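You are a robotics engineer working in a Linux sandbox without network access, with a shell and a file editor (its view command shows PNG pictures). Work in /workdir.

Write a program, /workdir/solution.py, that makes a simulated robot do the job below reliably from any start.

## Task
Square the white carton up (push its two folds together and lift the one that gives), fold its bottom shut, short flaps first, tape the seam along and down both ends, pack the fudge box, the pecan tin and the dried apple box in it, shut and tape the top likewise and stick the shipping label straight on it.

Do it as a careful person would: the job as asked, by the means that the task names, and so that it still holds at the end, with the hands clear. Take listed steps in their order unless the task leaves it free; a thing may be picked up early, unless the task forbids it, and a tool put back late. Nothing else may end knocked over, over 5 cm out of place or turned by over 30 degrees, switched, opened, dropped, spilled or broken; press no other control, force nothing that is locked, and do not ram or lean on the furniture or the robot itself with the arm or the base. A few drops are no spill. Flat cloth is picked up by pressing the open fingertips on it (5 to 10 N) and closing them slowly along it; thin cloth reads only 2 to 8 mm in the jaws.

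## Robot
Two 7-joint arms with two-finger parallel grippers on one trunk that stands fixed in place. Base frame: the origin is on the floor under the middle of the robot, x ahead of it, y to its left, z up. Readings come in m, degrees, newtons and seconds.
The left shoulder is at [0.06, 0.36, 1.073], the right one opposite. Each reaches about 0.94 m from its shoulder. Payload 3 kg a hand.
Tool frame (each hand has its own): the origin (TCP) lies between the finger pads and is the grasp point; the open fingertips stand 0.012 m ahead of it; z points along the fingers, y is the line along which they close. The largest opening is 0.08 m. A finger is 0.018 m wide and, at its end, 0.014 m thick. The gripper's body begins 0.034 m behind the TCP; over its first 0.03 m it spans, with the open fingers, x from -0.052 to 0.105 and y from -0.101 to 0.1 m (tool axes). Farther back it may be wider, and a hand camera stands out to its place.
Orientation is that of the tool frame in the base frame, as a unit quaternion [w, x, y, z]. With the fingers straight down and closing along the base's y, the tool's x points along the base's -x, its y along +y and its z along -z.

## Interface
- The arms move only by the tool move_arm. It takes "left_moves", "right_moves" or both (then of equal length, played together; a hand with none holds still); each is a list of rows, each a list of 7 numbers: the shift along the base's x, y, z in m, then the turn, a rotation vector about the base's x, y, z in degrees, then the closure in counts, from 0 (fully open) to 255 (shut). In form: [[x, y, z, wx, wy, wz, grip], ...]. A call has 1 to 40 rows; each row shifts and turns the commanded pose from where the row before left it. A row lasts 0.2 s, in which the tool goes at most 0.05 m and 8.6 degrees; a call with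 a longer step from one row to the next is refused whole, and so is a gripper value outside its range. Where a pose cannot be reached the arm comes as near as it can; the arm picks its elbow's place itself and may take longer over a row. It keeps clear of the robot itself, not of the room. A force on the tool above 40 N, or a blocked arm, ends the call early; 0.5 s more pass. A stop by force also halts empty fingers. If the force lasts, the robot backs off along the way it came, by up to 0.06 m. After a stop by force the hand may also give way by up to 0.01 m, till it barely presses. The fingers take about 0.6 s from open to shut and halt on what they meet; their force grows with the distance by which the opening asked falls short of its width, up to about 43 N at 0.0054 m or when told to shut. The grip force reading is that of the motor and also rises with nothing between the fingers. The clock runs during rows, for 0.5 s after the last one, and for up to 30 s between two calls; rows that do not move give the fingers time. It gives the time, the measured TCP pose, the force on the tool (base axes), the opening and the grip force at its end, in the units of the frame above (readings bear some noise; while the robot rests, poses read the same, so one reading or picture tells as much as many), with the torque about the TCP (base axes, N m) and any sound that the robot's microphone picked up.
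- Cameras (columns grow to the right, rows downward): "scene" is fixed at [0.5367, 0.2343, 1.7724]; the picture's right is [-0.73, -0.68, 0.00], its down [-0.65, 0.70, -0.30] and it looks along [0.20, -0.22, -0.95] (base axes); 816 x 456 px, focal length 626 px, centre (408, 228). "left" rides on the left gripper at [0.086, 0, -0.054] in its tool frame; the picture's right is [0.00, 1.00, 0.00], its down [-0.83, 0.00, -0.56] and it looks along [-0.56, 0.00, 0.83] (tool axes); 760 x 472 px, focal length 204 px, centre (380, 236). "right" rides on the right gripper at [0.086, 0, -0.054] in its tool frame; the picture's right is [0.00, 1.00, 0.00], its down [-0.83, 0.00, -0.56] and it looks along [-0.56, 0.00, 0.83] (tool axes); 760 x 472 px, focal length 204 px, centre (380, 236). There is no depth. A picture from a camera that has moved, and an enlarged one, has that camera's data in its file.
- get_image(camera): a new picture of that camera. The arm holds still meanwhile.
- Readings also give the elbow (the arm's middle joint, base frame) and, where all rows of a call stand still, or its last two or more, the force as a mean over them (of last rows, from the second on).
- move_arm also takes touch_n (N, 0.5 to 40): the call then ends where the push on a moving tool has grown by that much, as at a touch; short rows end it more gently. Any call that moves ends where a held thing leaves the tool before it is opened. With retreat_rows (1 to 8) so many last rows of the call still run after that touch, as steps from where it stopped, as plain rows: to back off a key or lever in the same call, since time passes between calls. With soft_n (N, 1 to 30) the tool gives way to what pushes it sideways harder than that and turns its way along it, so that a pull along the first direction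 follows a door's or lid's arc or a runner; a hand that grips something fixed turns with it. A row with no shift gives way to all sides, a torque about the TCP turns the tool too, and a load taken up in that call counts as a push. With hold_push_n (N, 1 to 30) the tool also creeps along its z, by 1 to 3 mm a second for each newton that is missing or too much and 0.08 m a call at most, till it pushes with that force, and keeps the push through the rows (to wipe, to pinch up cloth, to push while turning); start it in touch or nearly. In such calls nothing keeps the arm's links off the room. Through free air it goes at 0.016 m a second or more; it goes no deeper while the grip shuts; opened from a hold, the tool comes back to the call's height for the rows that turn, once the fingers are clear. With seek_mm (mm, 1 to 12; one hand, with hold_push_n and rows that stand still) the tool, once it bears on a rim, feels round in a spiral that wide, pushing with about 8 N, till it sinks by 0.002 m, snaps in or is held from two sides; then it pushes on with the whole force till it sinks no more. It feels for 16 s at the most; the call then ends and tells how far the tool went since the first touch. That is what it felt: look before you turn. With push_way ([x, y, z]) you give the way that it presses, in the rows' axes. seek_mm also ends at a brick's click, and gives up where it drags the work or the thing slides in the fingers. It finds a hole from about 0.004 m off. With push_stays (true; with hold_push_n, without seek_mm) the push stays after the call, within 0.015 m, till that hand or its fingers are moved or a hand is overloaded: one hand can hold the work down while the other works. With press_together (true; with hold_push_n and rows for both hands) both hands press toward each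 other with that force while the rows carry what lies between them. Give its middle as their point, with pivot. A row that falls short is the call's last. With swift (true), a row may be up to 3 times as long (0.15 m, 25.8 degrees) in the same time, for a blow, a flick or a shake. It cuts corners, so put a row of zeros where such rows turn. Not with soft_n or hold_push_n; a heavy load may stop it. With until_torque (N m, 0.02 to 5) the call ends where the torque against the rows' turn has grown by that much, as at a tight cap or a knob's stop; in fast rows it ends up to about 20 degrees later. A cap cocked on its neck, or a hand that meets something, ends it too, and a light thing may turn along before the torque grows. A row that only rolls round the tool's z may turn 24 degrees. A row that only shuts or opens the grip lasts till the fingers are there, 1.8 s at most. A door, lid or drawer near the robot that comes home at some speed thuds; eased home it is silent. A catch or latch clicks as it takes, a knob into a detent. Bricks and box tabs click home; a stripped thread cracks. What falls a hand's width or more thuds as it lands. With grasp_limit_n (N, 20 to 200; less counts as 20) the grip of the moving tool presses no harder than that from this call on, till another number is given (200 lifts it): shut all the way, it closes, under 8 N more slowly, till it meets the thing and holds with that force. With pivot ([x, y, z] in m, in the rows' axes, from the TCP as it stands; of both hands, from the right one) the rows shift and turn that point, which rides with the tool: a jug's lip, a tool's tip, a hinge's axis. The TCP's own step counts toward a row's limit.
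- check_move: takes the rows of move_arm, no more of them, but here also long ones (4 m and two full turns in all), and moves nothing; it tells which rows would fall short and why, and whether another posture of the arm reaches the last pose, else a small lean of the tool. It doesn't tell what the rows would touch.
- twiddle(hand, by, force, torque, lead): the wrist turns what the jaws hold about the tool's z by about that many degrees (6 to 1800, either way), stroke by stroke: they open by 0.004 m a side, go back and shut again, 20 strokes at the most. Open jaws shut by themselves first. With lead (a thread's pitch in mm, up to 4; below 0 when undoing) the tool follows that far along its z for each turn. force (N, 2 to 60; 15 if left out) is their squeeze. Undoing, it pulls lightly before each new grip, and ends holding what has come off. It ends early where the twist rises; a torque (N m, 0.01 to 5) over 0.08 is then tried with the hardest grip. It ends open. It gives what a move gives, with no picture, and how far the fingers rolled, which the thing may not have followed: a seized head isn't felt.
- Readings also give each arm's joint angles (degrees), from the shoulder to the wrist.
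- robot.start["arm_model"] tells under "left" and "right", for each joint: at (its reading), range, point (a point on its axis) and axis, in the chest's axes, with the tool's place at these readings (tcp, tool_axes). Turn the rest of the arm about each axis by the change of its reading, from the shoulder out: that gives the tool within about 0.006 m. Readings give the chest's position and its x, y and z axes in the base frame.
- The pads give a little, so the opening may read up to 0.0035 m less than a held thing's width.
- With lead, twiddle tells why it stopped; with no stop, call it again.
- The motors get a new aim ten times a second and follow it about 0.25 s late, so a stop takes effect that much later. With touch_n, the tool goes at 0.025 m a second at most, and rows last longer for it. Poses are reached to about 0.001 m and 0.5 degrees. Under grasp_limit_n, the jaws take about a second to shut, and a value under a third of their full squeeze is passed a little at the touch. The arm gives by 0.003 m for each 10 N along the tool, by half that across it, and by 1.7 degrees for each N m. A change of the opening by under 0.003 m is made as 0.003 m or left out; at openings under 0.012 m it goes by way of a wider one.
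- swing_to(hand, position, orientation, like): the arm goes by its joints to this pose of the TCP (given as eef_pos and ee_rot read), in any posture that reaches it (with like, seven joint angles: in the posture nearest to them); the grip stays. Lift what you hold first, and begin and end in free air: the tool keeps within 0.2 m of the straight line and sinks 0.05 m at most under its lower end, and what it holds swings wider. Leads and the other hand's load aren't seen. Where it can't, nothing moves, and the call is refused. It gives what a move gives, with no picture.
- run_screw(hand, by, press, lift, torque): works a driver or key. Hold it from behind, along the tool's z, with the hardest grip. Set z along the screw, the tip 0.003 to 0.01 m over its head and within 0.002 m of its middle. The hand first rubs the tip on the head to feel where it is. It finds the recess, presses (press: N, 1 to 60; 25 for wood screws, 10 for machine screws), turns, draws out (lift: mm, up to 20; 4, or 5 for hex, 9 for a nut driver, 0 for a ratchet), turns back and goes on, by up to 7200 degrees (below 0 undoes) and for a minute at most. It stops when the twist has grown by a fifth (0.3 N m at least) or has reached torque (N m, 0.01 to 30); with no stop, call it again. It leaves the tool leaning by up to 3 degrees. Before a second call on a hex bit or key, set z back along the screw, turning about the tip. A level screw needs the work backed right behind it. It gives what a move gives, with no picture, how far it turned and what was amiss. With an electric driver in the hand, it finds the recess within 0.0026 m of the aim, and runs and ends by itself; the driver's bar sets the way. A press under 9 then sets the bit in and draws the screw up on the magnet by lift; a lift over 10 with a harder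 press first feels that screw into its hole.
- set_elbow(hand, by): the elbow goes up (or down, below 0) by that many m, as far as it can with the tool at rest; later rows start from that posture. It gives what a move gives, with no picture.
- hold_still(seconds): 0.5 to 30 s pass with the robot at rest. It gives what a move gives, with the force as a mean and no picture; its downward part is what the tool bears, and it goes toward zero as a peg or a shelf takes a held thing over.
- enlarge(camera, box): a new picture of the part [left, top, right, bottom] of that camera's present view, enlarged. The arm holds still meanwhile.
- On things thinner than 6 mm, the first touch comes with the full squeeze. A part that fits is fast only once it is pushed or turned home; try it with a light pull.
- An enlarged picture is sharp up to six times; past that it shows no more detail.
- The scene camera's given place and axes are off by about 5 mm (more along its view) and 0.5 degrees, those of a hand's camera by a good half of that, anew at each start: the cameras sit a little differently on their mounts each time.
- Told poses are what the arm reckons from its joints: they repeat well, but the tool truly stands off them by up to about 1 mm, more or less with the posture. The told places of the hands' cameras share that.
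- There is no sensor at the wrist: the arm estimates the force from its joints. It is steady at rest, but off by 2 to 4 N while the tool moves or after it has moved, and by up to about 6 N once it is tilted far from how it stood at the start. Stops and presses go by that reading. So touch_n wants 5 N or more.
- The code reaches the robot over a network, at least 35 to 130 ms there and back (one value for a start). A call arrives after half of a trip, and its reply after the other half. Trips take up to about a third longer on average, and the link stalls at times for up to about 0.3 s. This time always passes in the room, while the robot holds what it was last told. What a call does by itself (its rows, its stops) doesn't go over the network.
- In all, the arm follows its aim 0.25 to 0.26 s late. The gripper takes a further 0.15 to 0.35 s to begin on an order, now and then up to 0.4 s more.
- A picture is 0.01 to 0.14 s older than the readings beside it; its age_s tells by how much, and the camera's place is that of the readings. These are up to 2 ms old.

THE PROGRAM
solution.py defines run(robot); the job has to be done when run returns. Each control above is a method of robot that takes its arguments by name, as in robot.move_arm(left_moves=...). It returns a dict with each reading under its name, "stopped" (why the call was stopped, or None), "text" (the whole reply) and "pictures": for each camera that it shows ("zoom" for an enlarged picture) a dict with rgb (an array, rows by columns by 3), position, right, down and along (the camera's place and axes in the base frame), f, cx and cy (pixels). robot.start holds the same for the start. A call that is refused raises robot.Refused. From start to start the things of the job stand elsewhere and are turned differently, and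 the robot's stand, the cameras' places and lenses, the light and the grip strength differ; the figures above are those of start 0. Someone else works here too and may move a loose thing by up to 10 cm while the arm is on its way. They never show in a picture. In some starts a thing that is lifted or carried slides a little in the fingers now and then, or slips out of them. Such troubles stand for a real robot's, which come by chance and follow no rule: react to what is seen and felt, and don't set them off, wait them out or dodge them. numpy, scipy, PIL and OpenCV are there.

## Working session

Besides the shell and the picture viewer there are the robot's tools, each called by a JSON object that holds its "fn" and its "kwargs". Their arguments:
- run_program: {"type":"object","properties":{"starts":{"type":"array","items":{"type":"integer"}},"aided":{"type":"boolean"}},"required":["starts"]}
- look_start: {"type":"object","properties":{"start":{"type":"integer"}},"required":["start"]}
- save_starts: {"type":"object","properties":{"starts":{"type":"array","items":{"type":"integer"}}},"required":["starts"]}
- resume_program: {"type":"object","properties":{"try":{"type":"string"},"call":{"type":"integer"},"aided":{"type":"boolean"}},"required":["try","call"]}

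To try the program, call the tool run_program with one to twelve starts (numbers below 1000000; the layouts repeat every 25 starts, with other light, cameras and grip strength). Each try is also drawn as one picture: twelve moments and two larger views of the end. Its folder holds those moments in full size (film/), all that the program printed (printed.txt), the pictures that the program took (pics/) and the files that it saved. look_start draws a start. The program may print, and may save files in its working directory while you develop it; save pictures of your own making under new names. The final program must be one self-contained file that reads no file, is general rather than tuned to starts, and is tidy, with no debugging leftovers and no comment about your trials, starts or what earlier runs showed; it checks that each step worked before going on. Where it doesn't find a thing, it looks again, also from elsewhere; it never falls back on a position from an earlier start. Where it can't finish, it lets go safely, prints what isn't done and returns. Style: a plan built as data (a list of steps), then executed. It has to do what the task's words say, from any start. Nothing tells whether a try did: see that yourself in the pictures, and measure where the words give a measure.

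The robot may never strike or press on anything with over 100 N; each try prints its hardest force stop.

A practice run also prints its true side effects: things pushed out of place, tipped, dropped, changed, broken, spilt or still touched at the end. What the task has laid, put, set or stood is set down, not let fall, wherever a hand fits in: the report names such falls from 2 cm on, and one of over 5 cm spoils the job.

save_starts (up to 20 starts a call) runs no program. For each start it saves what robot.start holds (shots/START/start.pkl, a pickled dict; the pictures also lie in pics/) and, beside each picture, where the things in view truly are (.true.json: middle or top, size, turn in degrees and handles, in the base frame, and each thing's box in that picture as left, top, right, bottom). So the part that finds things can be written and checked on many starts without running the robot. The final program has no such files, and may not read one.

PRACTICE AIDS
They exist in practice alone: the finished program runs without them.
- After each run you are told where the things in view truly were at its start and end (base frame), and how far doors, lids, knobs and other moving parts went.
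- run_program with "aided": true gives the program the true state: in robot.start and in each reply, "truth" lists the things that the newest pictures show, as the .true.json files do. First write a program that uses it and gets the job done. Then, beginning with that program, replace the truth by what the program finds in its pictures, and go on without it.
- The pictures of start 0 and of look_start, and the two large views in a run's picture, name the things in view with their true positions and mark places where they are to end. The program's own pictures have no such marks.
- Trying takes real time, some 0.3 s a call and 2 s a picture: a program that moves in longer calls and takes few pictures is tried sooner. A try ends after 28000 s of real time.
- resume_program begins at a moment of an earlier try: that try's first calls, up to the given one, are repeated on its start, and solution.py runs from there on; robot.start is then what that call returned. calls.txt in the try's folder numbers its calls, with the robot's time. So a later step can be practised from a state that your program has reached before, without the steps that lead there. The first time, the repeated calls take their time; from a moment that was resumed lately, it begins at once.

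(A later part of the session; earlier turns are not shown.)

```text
truly, at the start (base frame, m): fudge box middle [0.694, -0.095, 0.758], turned -122.0 degrees; white carton inside top [0.597, 0.328, 0.818], turned -61.0 degrees; pecan tin middle [0.701, 0.02, 0.771], turned -169.0 degrees; dried apple box middle [0.828, -0.119, 0.76], turned 141.0 degrees; shipping label middle [0.856, 0.036, 0.815], turned -61.0 degrees; white carton left bottom flap middle [0.545, 0.338, 0.748], turned to 0.0 degrees (shut 90.0, open 0.0); white carton front bottom flap middle [0.559, 0.306, 0.742], turned to 0.0 degrees (shut 90.0, open 0.0); white carton left wall middle [0.619, 0.38, 0.748], turned to 2.0 degrees (shut 90.0, open 0.0); white carton back bottom flap middle [0.632, 0.175, 0.751], turned to 0.0 degrees (shut 90.0, open 0.0); white carton left top flap middle [0.693, 0.422, 0.748], turned to 0.0 degrees (shut 90.0, open 0.0); white carton front top flap middle [0.713, 0.393, 0.742], turned to 0.0 degrees (shut 90.0, open 0.0); white carton back wall middle [0.71, 0.219, 0.751], turned to 178.0 degrees (shut 90.0, open 0.0); white carton right bottom flap middle [0.653, 0.147, 0.744], turned to -0.0 degrees (shut 90.0, open 0.0)
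truly, at the end (base frame, m): white carton middle [0.596, 0.194, 0.866], turned -87.0 degrees; fudge box middle [0.52, 0.67, 0.758], turned -122.0 degrees; white carton inside top [0.673, 0.198, 0.911], turned -87.0 degrees; dried apple box middle [0.82, -0.131, 0.76], turned 111.0 degrees; shipping label middle [0.856, 0.036, 0.815], turned -61.0 degrees; white carton right bottom flap middle [0.678, 0.121, 0.914], turned to 88.6 degrees (shut 90.0, open 0.0); white carton right wall middle [0.679, 0.083, 0.866], turned to 87.4 degrees (shut 90.0, open 0.0); white carton front bottom flap middle [0.622, 0.195, 0.945], turned to 43.3 degrees (shut 90.0, open 0.0); blue tape gun middle [0.829, 0.429, 0.767], turned -153.0 degrees; white carton left bottom flap middle [0.668, 0.268, 0.914], turned to 88.6 degrees (shut 90.0, open 0.0); white carton left wall middle [0.668, 0.306, 0.866], turned to 87.4 degrees (shut 90.0, open 0.0); white carton back bottom flap middle [0.724, 0.194, 0.945], turned to 43.3 degrees (shut 90.0, open 0.0); white carton right top flap middle [0.678, 0.083, 0.782], turned to 0.1 degrees (shut 90.0, open 0.0); leaflet middle [1.083, 0.372, 0.873], turned -85.0 degrees; white carton back wall middle [0.75, 0.195, 0.866], turned to 92.6 degrees (shut 90.0, open 0.0); white carton left top flap middle [0.668, 0.306, 0.782], turned to 0.4 degrees (shut 90.0, open 0.0)
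truly, parts that move: white carton left bottom flap turns from 90 (shut) to 0 (open) degrees: 0 at the start, 0 to 108.2 on the way, 88.6 at the end; white carton front bottom flap turns from 90 (shut) to 0 (open) degrees: 0 at the start, -3.5 to 88.4 on the way, 43.3 at the end; white carton left wall turns from 90 (shut) to 0 (open) degrees: 2 at the start, 2 to 93.2 on the way, 87.4 at the end; white carton back bottom flap turns from 90 (shut) to 0 (open) degrees: 0 at the start, -1 to 88.5 on the way, 43.3 at the end; white carton left top flap turns from 90 (shut) to 0 (open) degrees: 0 at the start, -0.1 to 0.4 on the way, 0.4 at the end; white carton front top flap turns from 90 (shut) to 0 (open) degrees: 0 at the start, 0 to 1.6 on the way, 1.5 at the end; white carton back wall turns from 90 (shut) to 0 (open) degrees: 178 at the start, 86.8 to 178 on the way, 92.6 at the end; white carton right bottom flap turns from 90 (shut) to 0 (open) degrees: -0 at the start, -0 to 107.5 on the way, 88.6 at the end

start 1010: the program ran to its end; ended at 363 s after 164 calls; force stops 0; side effects: none; picture: runs/071_start1010/film.png
truly, at the start (base frame, m): fudge box middle [0.633, -0.282, 0.758], turned 72.0 degrees; white carton inside top [0.684, 0.137, 0.818], turned -103.0 degrees; pecan tin middle [0.803, -0.396, 0.771], turned -93.0 degrees; dried apple box middle [0.589, -0.49, 0.76], turned 102.0 degrees; shipping label middle [0.771, -0.23, 0.815], turned -104.0 degrees; white carton left bottom flap middle [0.652, 0.18, 0.748], turned to 0.0 degrees (shut 90.0, open 0.0); white carton front bottom flap middle [0.641, 0.147, 0.742], turned to 0.0 degrees (shut 90.0, open 0.0); white carton left wall middle [0.735, 0.161, 0.748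], turned to 2.0 degrees (shut 90.0, open 0.0); white carton back bottom flap middle [0.608, 0.0, 0.751], turned to 0.0 degrees (shut 90.0, open 0.0); white carton back wall middle [0.694, -0.019, 0.751], turned to 178.0 degrees (shut 90.0, open 0.0); white carton right bottom flap middle [0.604, -0.035, 0.744], turned to -0.0 degrees (shut 90.0, open 0.0); white carton left top flap middle [0.818, 0.142, 0.748], turned to 0.0 degrees (shut 90.0, open 0.0); white carton front top flap middle [0.814, 0.107, 0.742], turned to 0.0 degrees (shut 90.0, open 0.0); white carton right wall middle [0.686, -0.054, 0.744], turned to 2.0 degrees (shut 90.0, open 0.0); white carton back top flap middle [0.781, -0.039, 0.751], turned to 0.0 degrees (shut 90.0, open 0.0); label feeder middle [0.796, -0.236, 0.777], turned -104.0 degrees
truly, at the end (base frame, m): white carton middle [0.597, 0.069, 0.866], turned -90.0 degrees; fudge box middle [0.633, -0.282, 0.758], turned 72.0 degrees; white carton inside top [0.673, 0.068, 0.911], turned -90.0 degrees; pecan tin middle [0.803, -0.396, 0.771], turned -93.0 degrees; dried apple box middle [0.589, -0.49, 0.76], turned 102.0 degrees; shipping label middle [0.771, -0.23, 0.815], turned -104.0 degrees; white carton back bottom flap middle [0.723, 0.061, 0.943], turned to 46.4 degrees (shut 90.0, open 0.0); white carton left bottom flap middle [0.672, 0.139, 0.914], turned to 88.6 degrees (shut 90.0, open 0.0); white carton back wall middle [0.75, 0.061, 0.866], turned to 92.6 degrees (shut 90.0, open 0.0); blue tape gun middle [1.048, 0.336, 0.767], turned -141.0 degrees; white carton front bottom flap middle [0.623, 0.068, 0.945], turned to 43.7 degrees (shut 90.0, open 0.0); white carton left top flap middle [0.674, 0.176, 0.782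], turned to 1.4 degrees (shut 90.0, open 0.0); white carton back top flap middle [0.75, 0.061, 0.778], turned to 0.8 degrees (shut 90.0, open 0.0); white carton right bottom flap middle [0.675, -0.009, 0.914], turned to 88.6 degrees (shut 90.0, open 0.0); white carton right wall middle [0.673, -0.047, 0.866], turned to 87.4 degrees (shut 90.0, open 0.0); white carton front top flap middle [0.597, 0.069, 0.778], turned to 0.5 degrees (shut 90.0, open 0.0)
truly, parts that move: white carton left bottom flap turns from 90 (shut) to 0 (open) degrees: 0 at the start, 0 to 108.5 on the way, 88.6 at the end; white carton front bottom flap turns from 90 (shut) to 0 (open) degrees: 0 at the start, -2.8 to 87.9 on the way, 43.7 at the end; white carton left wall turns from 90 (shut) to 0 (open) degrees: 2 at the start, 2 to 95 on the way, 87.4 at the end; white carton back bottom flap turns from 90 (shut) to 0 (open) degrees: 0 at the start, -1.3 to 87.6 on the way, 46.4 at the end; white carton back wall turns from 90 (shut) to 0 (open) degrees: 178 at the start, 85 to 178 on the way, 92.6 at the end; white carton right bottom flap turns from 90 (shut) to 0 (open) degrees: -0 at the start, -0 to 106.3 on the way, 88.6 at the end; white carton left top flap turns from 90 (shut) to 0 (open) degrees: 0 at the start, -0.1 to 1.5 on the way, 1.4 at the end; white carton front top flap turns from 90 (shut) to 0 (open) degrees: 0 at the start, 0 to 1.8 on the way, 0.5 at the end

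start 1012: the program ran to its end; ended at 287 s after 167 calls; force stops 0; side effects: gift gun on the floor; picture: runs/071_start1012/film.png
truly, at the start (base frame, m): fudge box middle [0.677, -0.237, 0.758], turned 3.0 degrees; white carton inside top [0.643, 0.178, 0.818], turned -89.0 degrees; pecan tin middle [0.507, -0.434, 0.771], turned -43.0 degrees; dried apple box middle [0.642, -0.367, 0.76], turned -29.0 degrees; shipping label middle [0.803, -0.216, 0.815], turned -115.0 degrees; white carton left bottom flap middle [0.602, 0.213, 0.748], turned to 0.0 degrees (shut 90.0, open 0.0); white carton front bottom flap middle [0.599, 0.177, 0.742], turned to 0.0 degrees (shut 90.0, open 0.0); white carton left wall middle [0.687, 0.214, 0.748], turned to 2.0 degrees (shut 90.0, open 0.0); white carton back bottom flap middle [0.601, 0.027, 0.751], turned to 0.0 degrees (shut 90.0, open 0.0); white carton left top flap middle [0.772, 0.216, 0.748], turned to 0.0 degrees (shut 90.0, open 0.0); white carton back wall middle [0.69, 0.029, 0.751], turned to 178.0 degrees (shut 90.0, open 0.0); white carton front top flap middle [0.776, 0.18, 0.742], turned to 0.0 degrees (shut 90.0, open 0.0); white carton right bottom flap middle [0.606, -0.008, 0.744], turned to -0.0 degrees (shut 90.0, open 0.0); white carton right wall middle [0.691, -0.006, 0.744], turned to 2.0 degrees (shut 90.0, open 0.0); white carton back top flap middle [0.779, 0.031, 0.751], turned to 0.0 degrees (shut 90.0, open 0.0); label feeder middle [0.826, -0.227, 0.777], turned -115.0 degrees
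truly, at the end (base frame, m): white carton middle [0.59, -0.038, 0.866], turned -98.0 degrees; fudge box middle [0.58, -0.25, 0.758], turned 3.0 degrees; white carton inside top [0.666, -0.05, 0.911], turned -98.0 degrees; pecan tin middle [0.507, -0.434, 0.771], turned -43.0 degrees; dried apple box middle [0.642, -0.367, 0.76], turned -29.0 degrees; shipping label middle [0.803, -0.216, 0.815], turned -115.0 degrees; white carton front bottom flap middle [0.616, -0.042, 0.945], turned to 43.2 degrees (shut 90.0, open 0.0); white carton back bottom flap middle [0.715, -0.063, 0.945], turned to 43.5 degrees (shut 90.0, open 0.0); white carton right bottom flap middle [0.656, -0.126, 0.914], turned to 88.6 degrees (shut 90.0, open 0.0); white carton left bottom flap middle [0.675, 0.02, 0.914], turned to 88.5 degrees (shut 90.0, open 0.0); white carton left wall middle [0.682, 0.058, 0.866], turned to 87.4 degrees (shut 90.0, open 0.0); white carton front top flap middle [0.59, -0.038, 0.778], turned to 0.4 degrees (shut 90.0, open 0.0)
truly, parts that move: white carton left bottom flap turns from 90 (shut) to 0 (open) degrees: 0 at the start, 0 to 108.3 on the way, 88.5 at the end; white carton front bottom flap turns from 90 (shut) to 0 (open) degrees: 0 at the start, -3.4 to 88.9 on the way, 43.2 at the end; white carton left wall turns from 90 (shut) to 0 (open) degrees: 2 at the start, 2 to 94 on the way, 87.4 at the end; white carton back bottom flap turns from 90 (shut) to 0 (open) degrees: 0 at the start, -1.2 to 88.9 on the way, 43.5 at the end; white carton left top flap turns from 90 (shut) to 0 (open) degrees: 0 at the start, -0.2 to 0 on the way, -0.2 at the end; white carton back wall turns from 90 (shut) to 0 (open) degrees: 178 at the start, 86 to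 178 on the way, 92.6 at the end; white carton front top flap turns from 90 (shut) to 0 (open) degrees: 0 at the start, 0 to 1.7 on the way, 0.4 at the end; white carton right bottom flap turns from 90 (shut) to 0 (open) degrees: -0 at the start, -0 to 105.3 on the way, 88.6 at the end

start 1014: the program ran to its end; ended at 622 s after 284 calls; force stops 0; side effects: none; picture: runs/071_start1014/film.png
truly, at the start (base frame, m): fudge box middle [0.709, -0.354, 0.758], turned 6.0 degrees; white carton inside top [0.696, 0.142, 0.818], turned -90.0 degrees; pecan tin middle [0.604, -0.224, 0.771], turned 53.0 degrees; dried apple box middle [0.556, -0.345, 0.76], turned 163.0 degrees; shipping label middle [0.769, -0.222, 0.815], turned -77.0 degrees; white carton left bottom flap middle [0.655, 0.177, 0.748], turned to 0.0 degrees (shut 90.0, open 0.0); white carton front bottom flap middle [0.652, 0.142, 0.742], turned to 0.0 degrees (shut 90.0, open 0.0); label feeder middle [0.794, -0.217, 0.777], turned -77.0 degrees; white carton back bottom flap middle [0.653, -0.008, 0.751], turned to 0.0 degrees (shut 90.0, open 0.0); white carton left wall middle [0.74, 0.178, 0.748], turned to 2.0 degrees (shut 90.0, open 0.0); white carton right bottom flap middle [0.657, -0.043, 0.744], turned to -0.0 degrees (shut 90.0, open 0.0)
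truly, at the end (base frame, m): white carton middle [0.562, 0.1, 0.866], turned -85.0 degrees; fudge box middle [0.699, -0.371, 0.758], turned 7.0 degrees; white carton inside top [0.639, 0.107, 0.911], turned -85.0 degrees; pecan tin middle [0.604, -0.224, 0.771], turned 53.0 degrees; dried apple box middle [0.556, -0.345, 0.76], turned 163.0 degrees; shipping label middle [0.769, -0.222, 0.815], turned -77.0 degrees; white carton right bottom flap middle [0.647, 0.03, 0.914], turned to 88.6 degrees (shut 90.0, open 0.0); white carton right wall middle [0.649, -0.008, 0.866], turned to 87.4 degrees (shut 90.0, open 0.0); white carton back bottom flap middle [0.69, 0.105, 0.945], turned to 43.5 degrees (shut 90.0, open 0.0); white carton front bottom flap middle [0.588, 0.102, 0.945], turned to 43.5 degrees (shut 90.0, open 0.0); white carton back wall middle [0.716, 0.107, 0.866], turned to 92.6 degrees (shut 90.0, open 0.0); blue tape gun middle [0.993, 0.341, 0.767], turned -132.0 degrees; white carton right top flap middle [0.649, -0.008, 0.782], turned to 0.1 degrees (shut 90.0, open 0.0); white carton left bottom flap middle [0.631, 0.177, 0.914], turned to 88.6 degrees (shut 90.0, open 0.0); white carton left wall middle [0.629, 0.215, 0.866], turned to 87.4 degrees (shut 90.0, open 0.0); white carton back top flap middle [0.715, 0.107, 0.778], turned to 1.3 degrees (shut 90.0, open 0.0)
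truly, parts that move: white carton left bottom flap turns from 90 (shut) to 0 (open) degrees: 0 at the start, 0 to 108.6 on the way, 88.6 at the end; white carton front bottom flap turns from 90 (shut) to 0 (open) degrees: 0 at the start, -4 to 88.9 on the way, 43.5 at the end; white carton back bottom flap turns from 90 (shut) to 0 (open) degrees: 0 at the start, -1.4 to 88.9 on the way, 43.5 at the end; white carton left wall turns from 90 (shut) to 0 (open) degrees: 2 at the start, 2 to 93.3 on the way, 87.4 at the end; white carton right bottom flap turns from 90 (shut) to 0 (open) degrees: -0 at the start, -0 to 108 on the way, 88.6 at the end; white carton back wall turns from 90 (shut) to 0 (open) degrees: 178 at the start, 86.7 to 178 on the way, 92.6 at the end; white carton left top flap turns from 90 (shut) to 0 (open) degrees: 0 at the start, -0.1 to 0 on the way, -0.1 at the end; white carton front top flap turns from 90 (shut) to 0 (open) degrees: 0 at the start, -0.2 to 1.7 on the way, 1.4 at the end

start 1015: the program ran to its end; ended at 664 s after 284 calls; force stops 2, the hardest at 47 N; side effects: none; picture: runs/071_start1015/film.png
truly, at the start (base frame, m): fudge box middle [0.62, -0.094, 0.758], turned 163.0 degrees; white carton inside top [0.601, 0.25, 0.818], turned -91.0 degrees; pecan tin middle [0.784, -0.069, 0.771], turned -39.0 degrees; dried apple box middle [0.604, -0.257, 0.76], turned 79.0 degrees; shipping label middle [0.754, -0.209, 0.815], turned -73.0 degrees; white carton left bottom flap middle [0.562, 0.286, 0.748], turned to 0.0 degrees (shut 90.0, open 0.0); white carton front bottom flap middle [0.557, 0.251, 0.742], turned to 0.0 degrees (shut 90.0, open 0.0); white carton left wall middle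 [0.647, 0.285, 0.748], turned to 2.0 degrees (shut 90.0, open 0.0); white carton back bottom flap middle [0.555, 0.101, 0.751], turned to 0.0 degrees (shut 90.0, open 0.0); white carton right bottom flap middle [0.559, 0.066, 0.744], turned to -0.0 degrees (shut 90.0, open 0.0); white carton left top flap middle [0.731, 0.284, 0.748], turned to 0.0 degrees (shut 90.0, open 0.0); white carton back wall middle [0.644, 0.1, 0.751], turned to 178.0 degrees (shut 90.0, open 0.0); white carton front top flap middle [0.735, 0.249, 0.742], turned to 0.0 degrees (shut 90.0, open 0.0); white carton back top flap middle [0.733, 0.099, 0.751], turned to 0.0 degrees (shut 90.0, open 0.0); label feeder middle [0.778, -0.201, 0.777], turned -73.0 degrees
truly, at the end (base frame, m): white carton middle [0.575, 0.019, 0.866], turned -90.0 degrees; fudge box middle [0.6, -0.149, 0.758], turned 163.0 degrees; white carton inside top [0.652, 0.018, 0.911], turned -90.0 degrees; pecan tin middle [0.841, -0.332, 0.771], turned -38.0 degrees; dried apple box middle [0.604, -0.257, 0.76], turned 79.0 degrees; shipping label middle [0.754, -0.209, 0.815], turned -73.0 degrees; white carton left bottom flap middle [0.652, 0.092, 0.916], turned to 86.4 degrees (shut 90.0, open 0.0); white carton left wall middle [0.653, 0.13, 0.866], turned to 89.7 degrees (shut 90.0, open 0.0); white carton back bottom flap middle [0.703, 0.017, 0.945], turned to 43.8 degrees (shut 90.0, open 0.0); white carton back wall middle [0.729, 0.017, 0.866], turned to 90.3 degrees (shut 90.0, open 0.0); white carton front bottom flap middle [0.601, 0.018, 0.945], turned to 43.0 degrees (shut 90.0, open 0.0); white carton left top flap middle [0.653, 0.13, 0.782], turned to -0.1 degrees (shut 90.0, open 0.0); blue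 tape gun middle [0.898, 0.327, 0.767], turned -160.0 degrees; white carton right bottom flap middle [0.652, -0.056, 0.916], turned to 86.6 degrees (shut 90.0, open 0.0); white carton back top flap middle [0.728, 0.017, 0.778], turned to 1.1 degrees (shut 90.0, open 0.0); leaflet middle [0.998, 0.074, 0.873], turned -95.0 degrees
truly, parts that move: white carton left bottom flap turns from 90 (shut) to 0 (open) degrees: 0 at the start, 0 to 108.6 on the way, 86.4 at the end; white carton front bottom flap turns from 90 (shut) to 0 (open) degrees: 0 at the start, -2.2 to 90 on the way, 43 at the end; white carton left wall turns from 90 (shut) to 0 (open) degrees: 2 at the start, 2 to 93.8 on the way, 89.7 at the end; white carton back bottom flap turns from 90 (shut) to 0 (open) degrees: 0 at the start, -1.9 to 89.8 on the way, 43.8 at the end; white carton right bottom flap turns from 90 (shut) to 0 (open) degrees: -0 at the start, -0 to 108.3 on the way, 86.6 at the end; white carton left top flap turns from 90 (shut) to 0 (open) degrees: 0 at the start, -0.1 to 0 on the way, -0.1 at the end; white carton back wall turns from 90 (shut) to 0 (open) degrees: 178 at the start, 86.2 to 178 on the way, 90.3 at the end; white carton front top flap turns from 90 (shut) to 0 (open) degrees: 0 at the start, -0.1 to 2.6 on the way, 1.2 at the end

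start 1017: the program ran to its end; ended at 775 s after 324 calls; force stops 3, the hardest at 48 N; side effects: none; picture: runs/071_start1017/film.png
truly, at the start (base frame, m): fudge box middle [0.6, -0.06, 0.758], turned -78.0 degrees; white carton inside top [0.632, 0.312, 0.818], turned -88.0 degrees; pecan tin middle [0.698, -0.054, 0.771], turned 30.0 degrees; dried apple box middle [0.642, -0.17, 0.76], turned -85.0 degrees; shipping label middle [0.861, -0.013, 0.815], turned -98.0 degrees; white carton left bottom flap middle [0.591, 0.345, 0.748], turned to 0.0 degrees (shut 90.0, open 0.0); white carton front bottom flap middle [0.588, 0.31, 0.742], turned to 0.0 degrees (shut 90.0, open 0.0); white carton left wall middle [0.675, 0.348, 0.748], turned to 2.0 degrees (shut 90.0, open 0.0); white carton left top flap middle [0.76, 0.351, 0.748], turned to 0.0 degrees (shut 90.0, open 0.0); white carton front top flap middle [0.765, 0.317, 0.742], turned to 0.0 degrees (shut 90.0, open 0.0); white carton back bottom flap middle [0.593, 0.16, 0.751], turned to 0.0 degrees (shut 90.0, open 0.0); white carton back wall middle [0.682, 0.164, 0.751], turned to 178.0 degrees (shut 90.0, open 0.0); white carton right bottom flap middle [0.598, 0.125, 0.744], turned to -0.0 degrees (shut 90.0, open 0.0); white carton right wall middle [0.683, 0.128, 0.744], turned to 2.0 degrees (shut 90.0, open 0.0); white carton back top flap middle [0.771, 0.167, 0.751], turned to 0.0 degrees (shut 90.0, open 0.0); label feeder middle [0.886, -0.017, 0.777], turned -98.0 degrees
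truly, at the end (base frame, m): white carton middle [0.511, 0.2, 0.866], turned -83.0 degrees; fudge box middle [0.779, -0.231, 0.758], turned -48.0 degrees; white carton inside top [0.588, 0.21, 0.911], turned -83.0 degrees; pecan tin middle [0.742, -0.091, 0.771], turned 60.0 degrees; dried apple box middle [0.642, -0.17, 0.76], turned -85.0 degrees; shipping label middle [0.861, -0.013, 0.815], turned -98.0 degrees; white carton right bottom flap middle [0.599, 0.134, 0.914], turned to 88.6 degrees (shut 90.0, open 0.0); white carton right wall middle [0.603, 0.096, 0.866], turned to 87.4 degrees (shut 90.0, open 0.0); white carton front bottom flap middle [0.538, 0.203, 0.944], turned to 44.4 degrees (shut 90.0, open 0.0); white carton left wall middle [0.574, 0.317, 0.866], turned to 87.4 degrees (shut 90.0, open 0.0); white carton left bottom flap middle [0.577, 0.279, 0.914], turned to 88.6 degrees (shut 90.0, open 0.0); white carton back bottom flap middle [0.639, 0.21, 0.945], turned to 43.5 degrees (shut 90.0, open 0.0); white carton right top flap middle [0.602, 0.096, 0.782], turned to 0.1 degrees (shut 90.0, open 0.0); white carton left top flap middle [0.574, 0.317, 0.782], turned to 0.1 degrees (shut 90.0, open 0.0); white carton back wall middle [0.665, 0.213, 0.866], turned to 92.6 degrees (shut 90.0, open 0.0); blue tape gun middle [0.769, 0.374, 0.767], turned 93.0 degrees
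truly, parts that move: white carton left bottom flap turns from 90 (shut) to 0 (open) degrees: 0 at the start, 0 to 107.4 on the way, 88.6 at the end; white carton front bottom flap turns from 90 (shut) to 0 (open) degrees: 0 at the start, -4.1 to 89.5 on the way, 44.4 at the end; white carton left wall turns from 90 (shut) to 0 (open) degrees: 2 at the start, 2 to 93.5 on the way, 87.4 at the end; white carton left top flap turns from 90 (shut) to 0 (open) degrees: 0 at the start, -0.1 to 0.1 on the way, 0.1 at the end; white carton front top flap turns from 90 (shut) to 0 (open) degrees: 0 at the start, 0 to 1.8 on the way, 1.4 at the end; white carton back bottom flap turns from 90 (shut) to 0 (open) degrees: 0 at the start, -1.7 to 89.4 on the way, 43.5 at the end; white carton back wall turns from 90 (shut) to 0 (open) degrees: 178 at the start, 86.5 to 178 on the way, 92.6 at the end; white carton right bottom flap turns from 90 (shut) to 0 (open) degrees: -0 at the start, -0 to 109 on the way, 88.6 at the end

start 1020: the program ran to its end; ended at 380 s after 188 calls; force stops 0; side effects: none; picture: runs/071_start1020/film.png
truly, at the start (base frame, m): white carton middle [0.659, 0.304, 0.742], turned 111.0 degrees; fudge box middle [0.625, 0.081, 0.758], turned 106.0 degrees; white carton inside top [0.701, 0.32, 0.818], turned 111.0 degrees; pecan tin middle [0.804, -0.048, 0.771], turned 113.0 degrees; dried apple box middle [0.689, -0.113, 0.76], turned 78.0 degrees; shipping label middle [0.749, 0.097, 0.815], turned -101.0 degrees; white carton back top flap middle [0.522, 0.411, 0.751], turned to 0.0 degrees (shut 90.0, open 0.0); white carton front top flap middle [0.577, 0.271, 0.742], turned to 0.0 degrees (shut 90.0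, open 0.0); white carton left top flap middle [0.593, 0.24, 0.748], turned to 0.0 degrees (shut 90.0, open 0.0); white carton back wall middle [0.605, 0.443, 0.751], turned to 178.0 degrees (shut 90.0, open 0.0); white carton left wall middle [0.672, 0.271, 0.748], turned to 2.0 degrees (shut 90.0, open 0.0); white carton back bottom flap middle [0.688, 0.476, 0.751], turned to 0.0 degrees (shut 90.0, open 0.0); white carton front bottom flap middle [0.742, 0.336, 0.742], turned to 0.0 degrees (shut 90.0, open 0.0); white carton left bottom flap middle [0.751, 0.302, 0.748], turned to 0.0 degrees (shut 90.0, open 0.0)
truly, at the end (base frame, m): white carton middle [0.52, 0.359, 0.866], turned -87.0 degrees; fudge box middle [0.603, 0.051, 0.758], turned 135.0 degrees; white carton inside top [0.597, 0.363, 0.911], turned -87.0 degrees; pecan tin middle [0.621, -0.211, 0.771], turned 113.0 degrees; dried apple box middle [0.689, -0.113, 0.76], turned 78.0 degrees; shipping label middle [0.749, 0.097, 0.815], turned -101.0 degrees; white carton left bottom flap middle [0.591, 0.433, 0.914], turned to 88.6 degrees (shut 90.0, open 0.0); white carton back bottom flap middle [0.648, 0.36, 0.945], turned to 42.9 degrees (shut 90.0, open 0.0); white carton left wall middle [0.591, 0.472, 0.866], turned to 87.4 degrees (shut 90.0, open 0.0); white carton front bottom flap middle [0.546, 0.36, 0.945], turned to 43.3 degrees (shut 90.0, open 0.0); white carton back wall middle [0.674, 0.361, 0.866], turned to 92.6 degrees (shut 90.0, open 0.0); white carton right bottom flap middle [0.603, 0.286, 0.914], turned to 88.6 degrees (shut 90.0, open 0.0)
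truly, parts that move: white carton back top flap turns from 90 (shut) to 0 (open) degrees: 0 at the start, 0 to 2.6 on the way, 0.5 at the end; white carton front top flap turns from 90 (shut) to 0 (open) degrees: 0 at the start, 0 to 1.5 on the way, 1.5 at the end; white carton left top flap turns from 90 (shut) to 0 (open) degrees: 0 at the start, -0.1 to 0 on the way, -0.1 at the end; white carton back wall turns from 90 (shut) to 0 (open) degrees: 178 at the start, 83.8 to 178 on the way, 92.6 at the end; white carton left wall turns from 90 (shut) to 0 (open) degrees: 2 at the start, 2 to 96.2 on the way, 87.4 at the end; white carton back bottom flap turns from 90 (shut) to 0 (open) degrees: 0 at the start, -1.5 to 87.5 on the way, 42.9 at the end; white carton front bottom flap turns from 90 (shut) to 0 (open) degrees: 0 at the start, -2.7 to 87.7 on the way, 43.3 at the end; white carton left bottom flap turns from 90 (shut) to 0 (open) degrees: 0 at the start, 0 to 106.5 on the way, 88.6 at the end

start 1021: the program ran to its end; ended at 582 s after 311 calls; force stops 0; side effects: none; picture: runs/071_start1021/film.png
truly, at the start (base frame, m): fudge box middle [0.665, -0.154, 0.758], turned -131.0 degrees; white carton inside top [0.655, 0.284, 0.818], turned -88.0 degrees; pecan tin middle [0.559, -0.082, 0.771], turned 67.0 degrees; dried apple box middle [0.768, -0.215, 0.76], turned -170.0 degrees; shipping label middle [0.815, -0.086, 0.815], turned -88.0 degrees; white carton left bottom flap middle [0.613, 0.318, 0.748], turned to 0.0 degrees (shut 90.0, open 0.0); white carton front bottom flap middle [0.61, 0.283, 0.742], turned to 0.0 degrees (shut 90.0, open 0.0); white carton back bottom flap middle [0.615, 0.133,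 0.751], turned to 0.0 degrees (shut 90.0, open 0.0); white carton left wall middle [0.698, 0.32, 0.748], turned to 2.0 degrees (shut 90.0, open 0.0); white carton right bottom flap middle [0.62, 0.098, 0.744], turned to -0.0 degrees (shut 90.0, open 0.0); white carton back wall middle [0.704, 0.136, 0.751], turned to 178.0 degrees (shut 90.0, open 0.0); label feeder middle [0.841, -0.086, 0.777], turned -88.0 degrees; white carton left top flap middle [0.783, 0.323, 0.748], turned to 0.0 degrees (shut 90.0, open 0.0); white carton front top flap middle [0.788, 0.288, 0.742], turned to 0.0 degrees (shut 90.0, open 0.0); white carton back top flap middle [0.792, 0.138, 0.751], turned to 0.0 degrees (shut 90.0, open 0.0)
truly, at the end (base frame, m): white carton middle [0.573, 0.129, 0.866], turned -89.0 degrees; fudge box middle [0.699, -0.33, 0.758], turned 169.0 degrees; white carton inside top [0.65, 0.131, 0.911], turned -89.0 degrees; pecan tin middle [0.582, -0.271, 0.771], turned 67.0 degrees; dried apple box middle [0.768, -0.215, 0.76], turned -170.0 degrees; shipping label middle [0.815, -0.086, 0.815], turned -88.0 degrees; white carton back bottom flap middle [0.7, 0.126, 0.945], turned to 43.5 degrees (shut 90.0, open 0.0); white carton back wall middle [0.727, 0.127, 0.866], turned to 92.6 degrees (shut 90.0, open 0.0); white carton left bottom flap middle [0.647, 0.202, 0.914], turned to 88.6 degrees (shut 90.0, open 0.0); white carton right bottom flap middle [0.653, 0.054, 0.914], turned to 88.6 degrees (shut 90.0, open 0.0); blue tape gun middle [0.922, 0.279, 0.767], turned -116.0 degrees; white carton front bottom flap middle [0.6, 0.13, 0.945], turned to 43.8 degrees (shut 90.0, open 0.0); white carton left wall middle [0.647, 0.24, 0.866], turned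 to 87.4 degrees (shut 90.0, open 0.0); leaflet middle [1.083, 0.219, 0.873], turned -99.0 degrees; white carton back top flap middle [0.726, 0.126, 0.778], turned to 1.4 degrees (shut 90.0, open 0.0); white carton right wall middle [0.653, 0.016, 0.866], turned to 87.4 degrees (shut 90.0, open 0.0)
truly, parts that move: white carton left bottom flap turns from 90 (shut) to 0 (open) degrees: 0 at the start, 0 to 109.2 on the way, 88.6 at the end; white carton front bottom flap turns from 90 (shut) to 0 (open) degrees: 0 at the start, -1.5 to 89.3 on the way, 43.8 at the end; white carton back bottom flap turns from 90 (shut) to 0 (open) degrees: 0 at the start, -1.3 to 89.3 on the way, 43.5 at the end; white carton left wall turns from 90 (shut) to 0 (open) degrees: 2 at the start, 2 to 93.1 on the way, 87.4 at the end; white carton right bottom flap turns from 90 (shut) to 0 (open) degrees: -0 at the start, -0 to 108.8 on the way, 88.6 at the end; white carton back wall turns from 90 (shut) to 0 (open) degrees: 178 at the start, 86.9 to 178 on the way, 92.6 at the end; white carton left top flap turns from 90 (shut) to 0 (open) degrees: 0 at the start, -0.1 to 0 on the way, -0.1 at the end; white carton front top flap turns from 90 (shut) to 0 (open) degrees: 0 at the start, 0 to 1.5 on the way, 0.8 at the end

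start 1023: the program ran to its end; ended at 249 s after 129 calls; force stops 0; side effects: none; picture: runs/071_start1023/film.png
truly, at the start (base frame, m): white carton middle [0.707, 0.093, 0.742], turned -106.0 degrees; fudge box middle [0.533, -0.323, 0.758], turned -120.0 degrees; white carton inside top [0.664, 0.105, 0.818], turned -106.0 degrees; pecan tin middle [0.549, -0.19, 0.771], turned 29.0 degrees; dried apple box middle [0.662, -0.412, 0.76], turned 108.0 degrees; shipping label middle [0.694, -0.249, 0.815], turned -103.0 degrees; white carton left bottom flap middle [0.635, 0.15, 0.748], turned to 0.0 degrees (shut 90.0, open 0.0); white carton front bottom flap middle [0.622, 0.117, 0.742], turned to 0.0 degrees (shut 90.0, open 0.0); white carton left wall middle [0.717, 0.127, 0.748], turned to 2.0 degrees (shut 90.0, open 0.0); white carton back bottom flap middle [0.581, -0.027, 0.751], turned to 0.0 degrees (shut 90.0, open 0.0); white carton left top flap middle [0.798, 0.103, 0.748], turned to 0.0 degrees (shut 90.0, open 0.0); white carton right bottom flap middle [0.575, -0.062, 0.744], turned to -0.0 degrees (shut 90.0, open 0.0); white carton back wall middle [0.666, -0.051, 0.751], turned to 178.0 degrees (shut 90.0, open 0.0); white carton front top flap middle [0.793, 0.069, 0.742], turned to 0.0 degrees (shut 90.0, open 0.0); label feeder middle [0.72, -0.255, 0.777], turned -103.0 degrees; white carton right wall middle [0.656, -0.085, 0.744], turned to 2.0 degrees (shut 90.0, open 0.0)
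truly, at the end (base frame, m): white carton middle [0.566, 0.118, 0.866], turned -95.0 degrees; fudge box middle [0.533, -0.323, 0.758], turned -120.0 degrees; white carton inside top [0.642, 0.112, 0.911], turned -95.0 degrees; pecan tin middle [0.549, -0.19, 0.771], turned 29.0 degrees; dried apple box middle [0.662, -0.412, 0.76], turned 108.0 degrees; shipping label middle [0.694, -0.249, 0.815], turned -103.0 degrees; white carton left bottom flap middle [0.646, 0.182, 0.914], turned to 88.6 degrees (shut 90.0, open 0.0); white carton left wall middle [0.651, 0.22, 0.866], turned to 87.4 degrees (shut 90.0, open 0.0); white carton right bottom flap middle [0.638, 0.035, 0.914], turned to 88.6 degrees (shut 90.0, open 0.0); white carton right wall middle [0.633, -0.003, 0.866], turned to 87.4 degrees (shut 90.0, open 0.0); white carton back bottom flap middle [0.692, 0.101, 0.945], turned to 43.1 degrees (shut 90.0, open 0.0); white carton front bottom flap middle [0.592, 0.116, 0.945], turned to 43.6 degrees (shut 90.0, open 0.0); white carton left top flap middle [0.651, 0.22, 0.782], turned to -0.0 degrees (shut 90.0, open 0.0); white carton back wall middle [0.718, 0.099, 0.866], turned to 92.6 degrees (shut 90.0, open 0.0); white carton right top flap middle [0.633, -0.003, 0.782], turned to 0.0 degrees (shut 90.0, open 0.0); label feeder middle [0.72, -0.255, 0.777], turned -103.0 degrees
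truly, parts that move: white carton left bottom flap turns from 90 (shut) to 0 (open) degrees: 0 at the start, 0 to 109.6 on the way, 88.6 at the end; white carton front bottom flap turns from 90 (shut) to 0 (open) degrees: 0 at the start, -3.2 to 88.2 on the way, 43.6 at the end; white carton left wall turns from 90 (shut) to 0 (open) degrees: 2 at the start, 2 to 94.4 on the way, 87.4 at the end; white carton back bottom flap turns from 90 (shut) to 0 (open) degrees: 0 at the start, -1 to 88.2 on the way, 43.1 at the end; white carton left top flap turns from 90 (shut) to 0 (open) degrees: 0 at the start, 0 to 0 on the way, -0 at the end; white carton right bottom flap turns from 90 (shut) to 0 (open) degrees: -0 at the start, -0 to 105.8 on the way, 88.6 at the end; white carton back wall turns from 90 (shut) to 0 (open) degrees: 178 at the start, 85.6 to 178 on the way, 92.6 at the end; white carton front top flap turns from 90 (shut) to 0 (open) degrees: 0 at the start, 0 to 2.1 on the way, 1.5 at the end
```

```bash
cd /workdir && ls && wc -l src/*.py && cat brief.sh && cat dev/extra.py
```

```text
__pycache__
brief.sh
crop.py
dev
devk.py
devu.py
fake.sh
last.sh
lay.py
mk.py
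mk.sh
mont.py
pic.py
pics
runs
shots
solution.py
src
start0
tab.py
tr.sh
v
   431 src/a_base.py
   536 src/b_see.py
   215 src/c_poses.py
   392 src/d_hand.py
   457 src/e_job.py
    49 src/f_run.py
  2080 total
#!/bin/bash
# brief.sh [run]: troubles only
n=${1:-$(ls runs | tail -1 | cut -d_ -f1)}
for d in $(ls -d runs/${n}_* | sort -V); do echo "== $d $(tail -1 $d/log.txt)"; awk '/^[0-9]+ /{h=$0;next} /^(end|Not done|Could not|The carton)/||/TROUBLE.*was stopped/{next} /^    (see|carton)/&&!/BAD|MISS|MOVED|LOST/{next} {if(h)print h;h="";print}' $d/log.txt | cut -c1-${W:-210}; done; date +%T

# ================================================================ recovery drill: the jaws are opened on the way
import inspect,random
def drill(job):
    rig=job.rig;spy=rig.robot;job.ready_gun();job.centre()
    job.take(job.approach(GUN,neat=True));c=job.scene.carton;real=Spy.__getattr__(spy,'move_arm')
    def move_arm(**k):
        rows=k['left_moves']
        if len(rows)<8: return real(**k)
        n=random.randint(3,min(16,len(rows)-1));rows=(rows+[[0]*6+[0]]*3)[:n+2];rows=rows[:n-1]+[r[:6]+[40] for r in rows[n-1:]]
        print('   DROP in row',n,'of',len(k['left_moves']));return {**real(left_moves=rows),'stopped':'drill'}
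    spy.move_arm=move_arm
    try: job.carry(c.place.pose(poising(c.rim)))
    except Trouble: pass
    finally: del spy.move_arm
    job.let_go()
def after(job):
    if job.lost: job.recover()
    job.ready_gun()
PLAN[:]=PLAN[:6]+[Step('drill',drill),Step('after',after)]*9+PLAN[-1:]
ATTEMPTS=3
```

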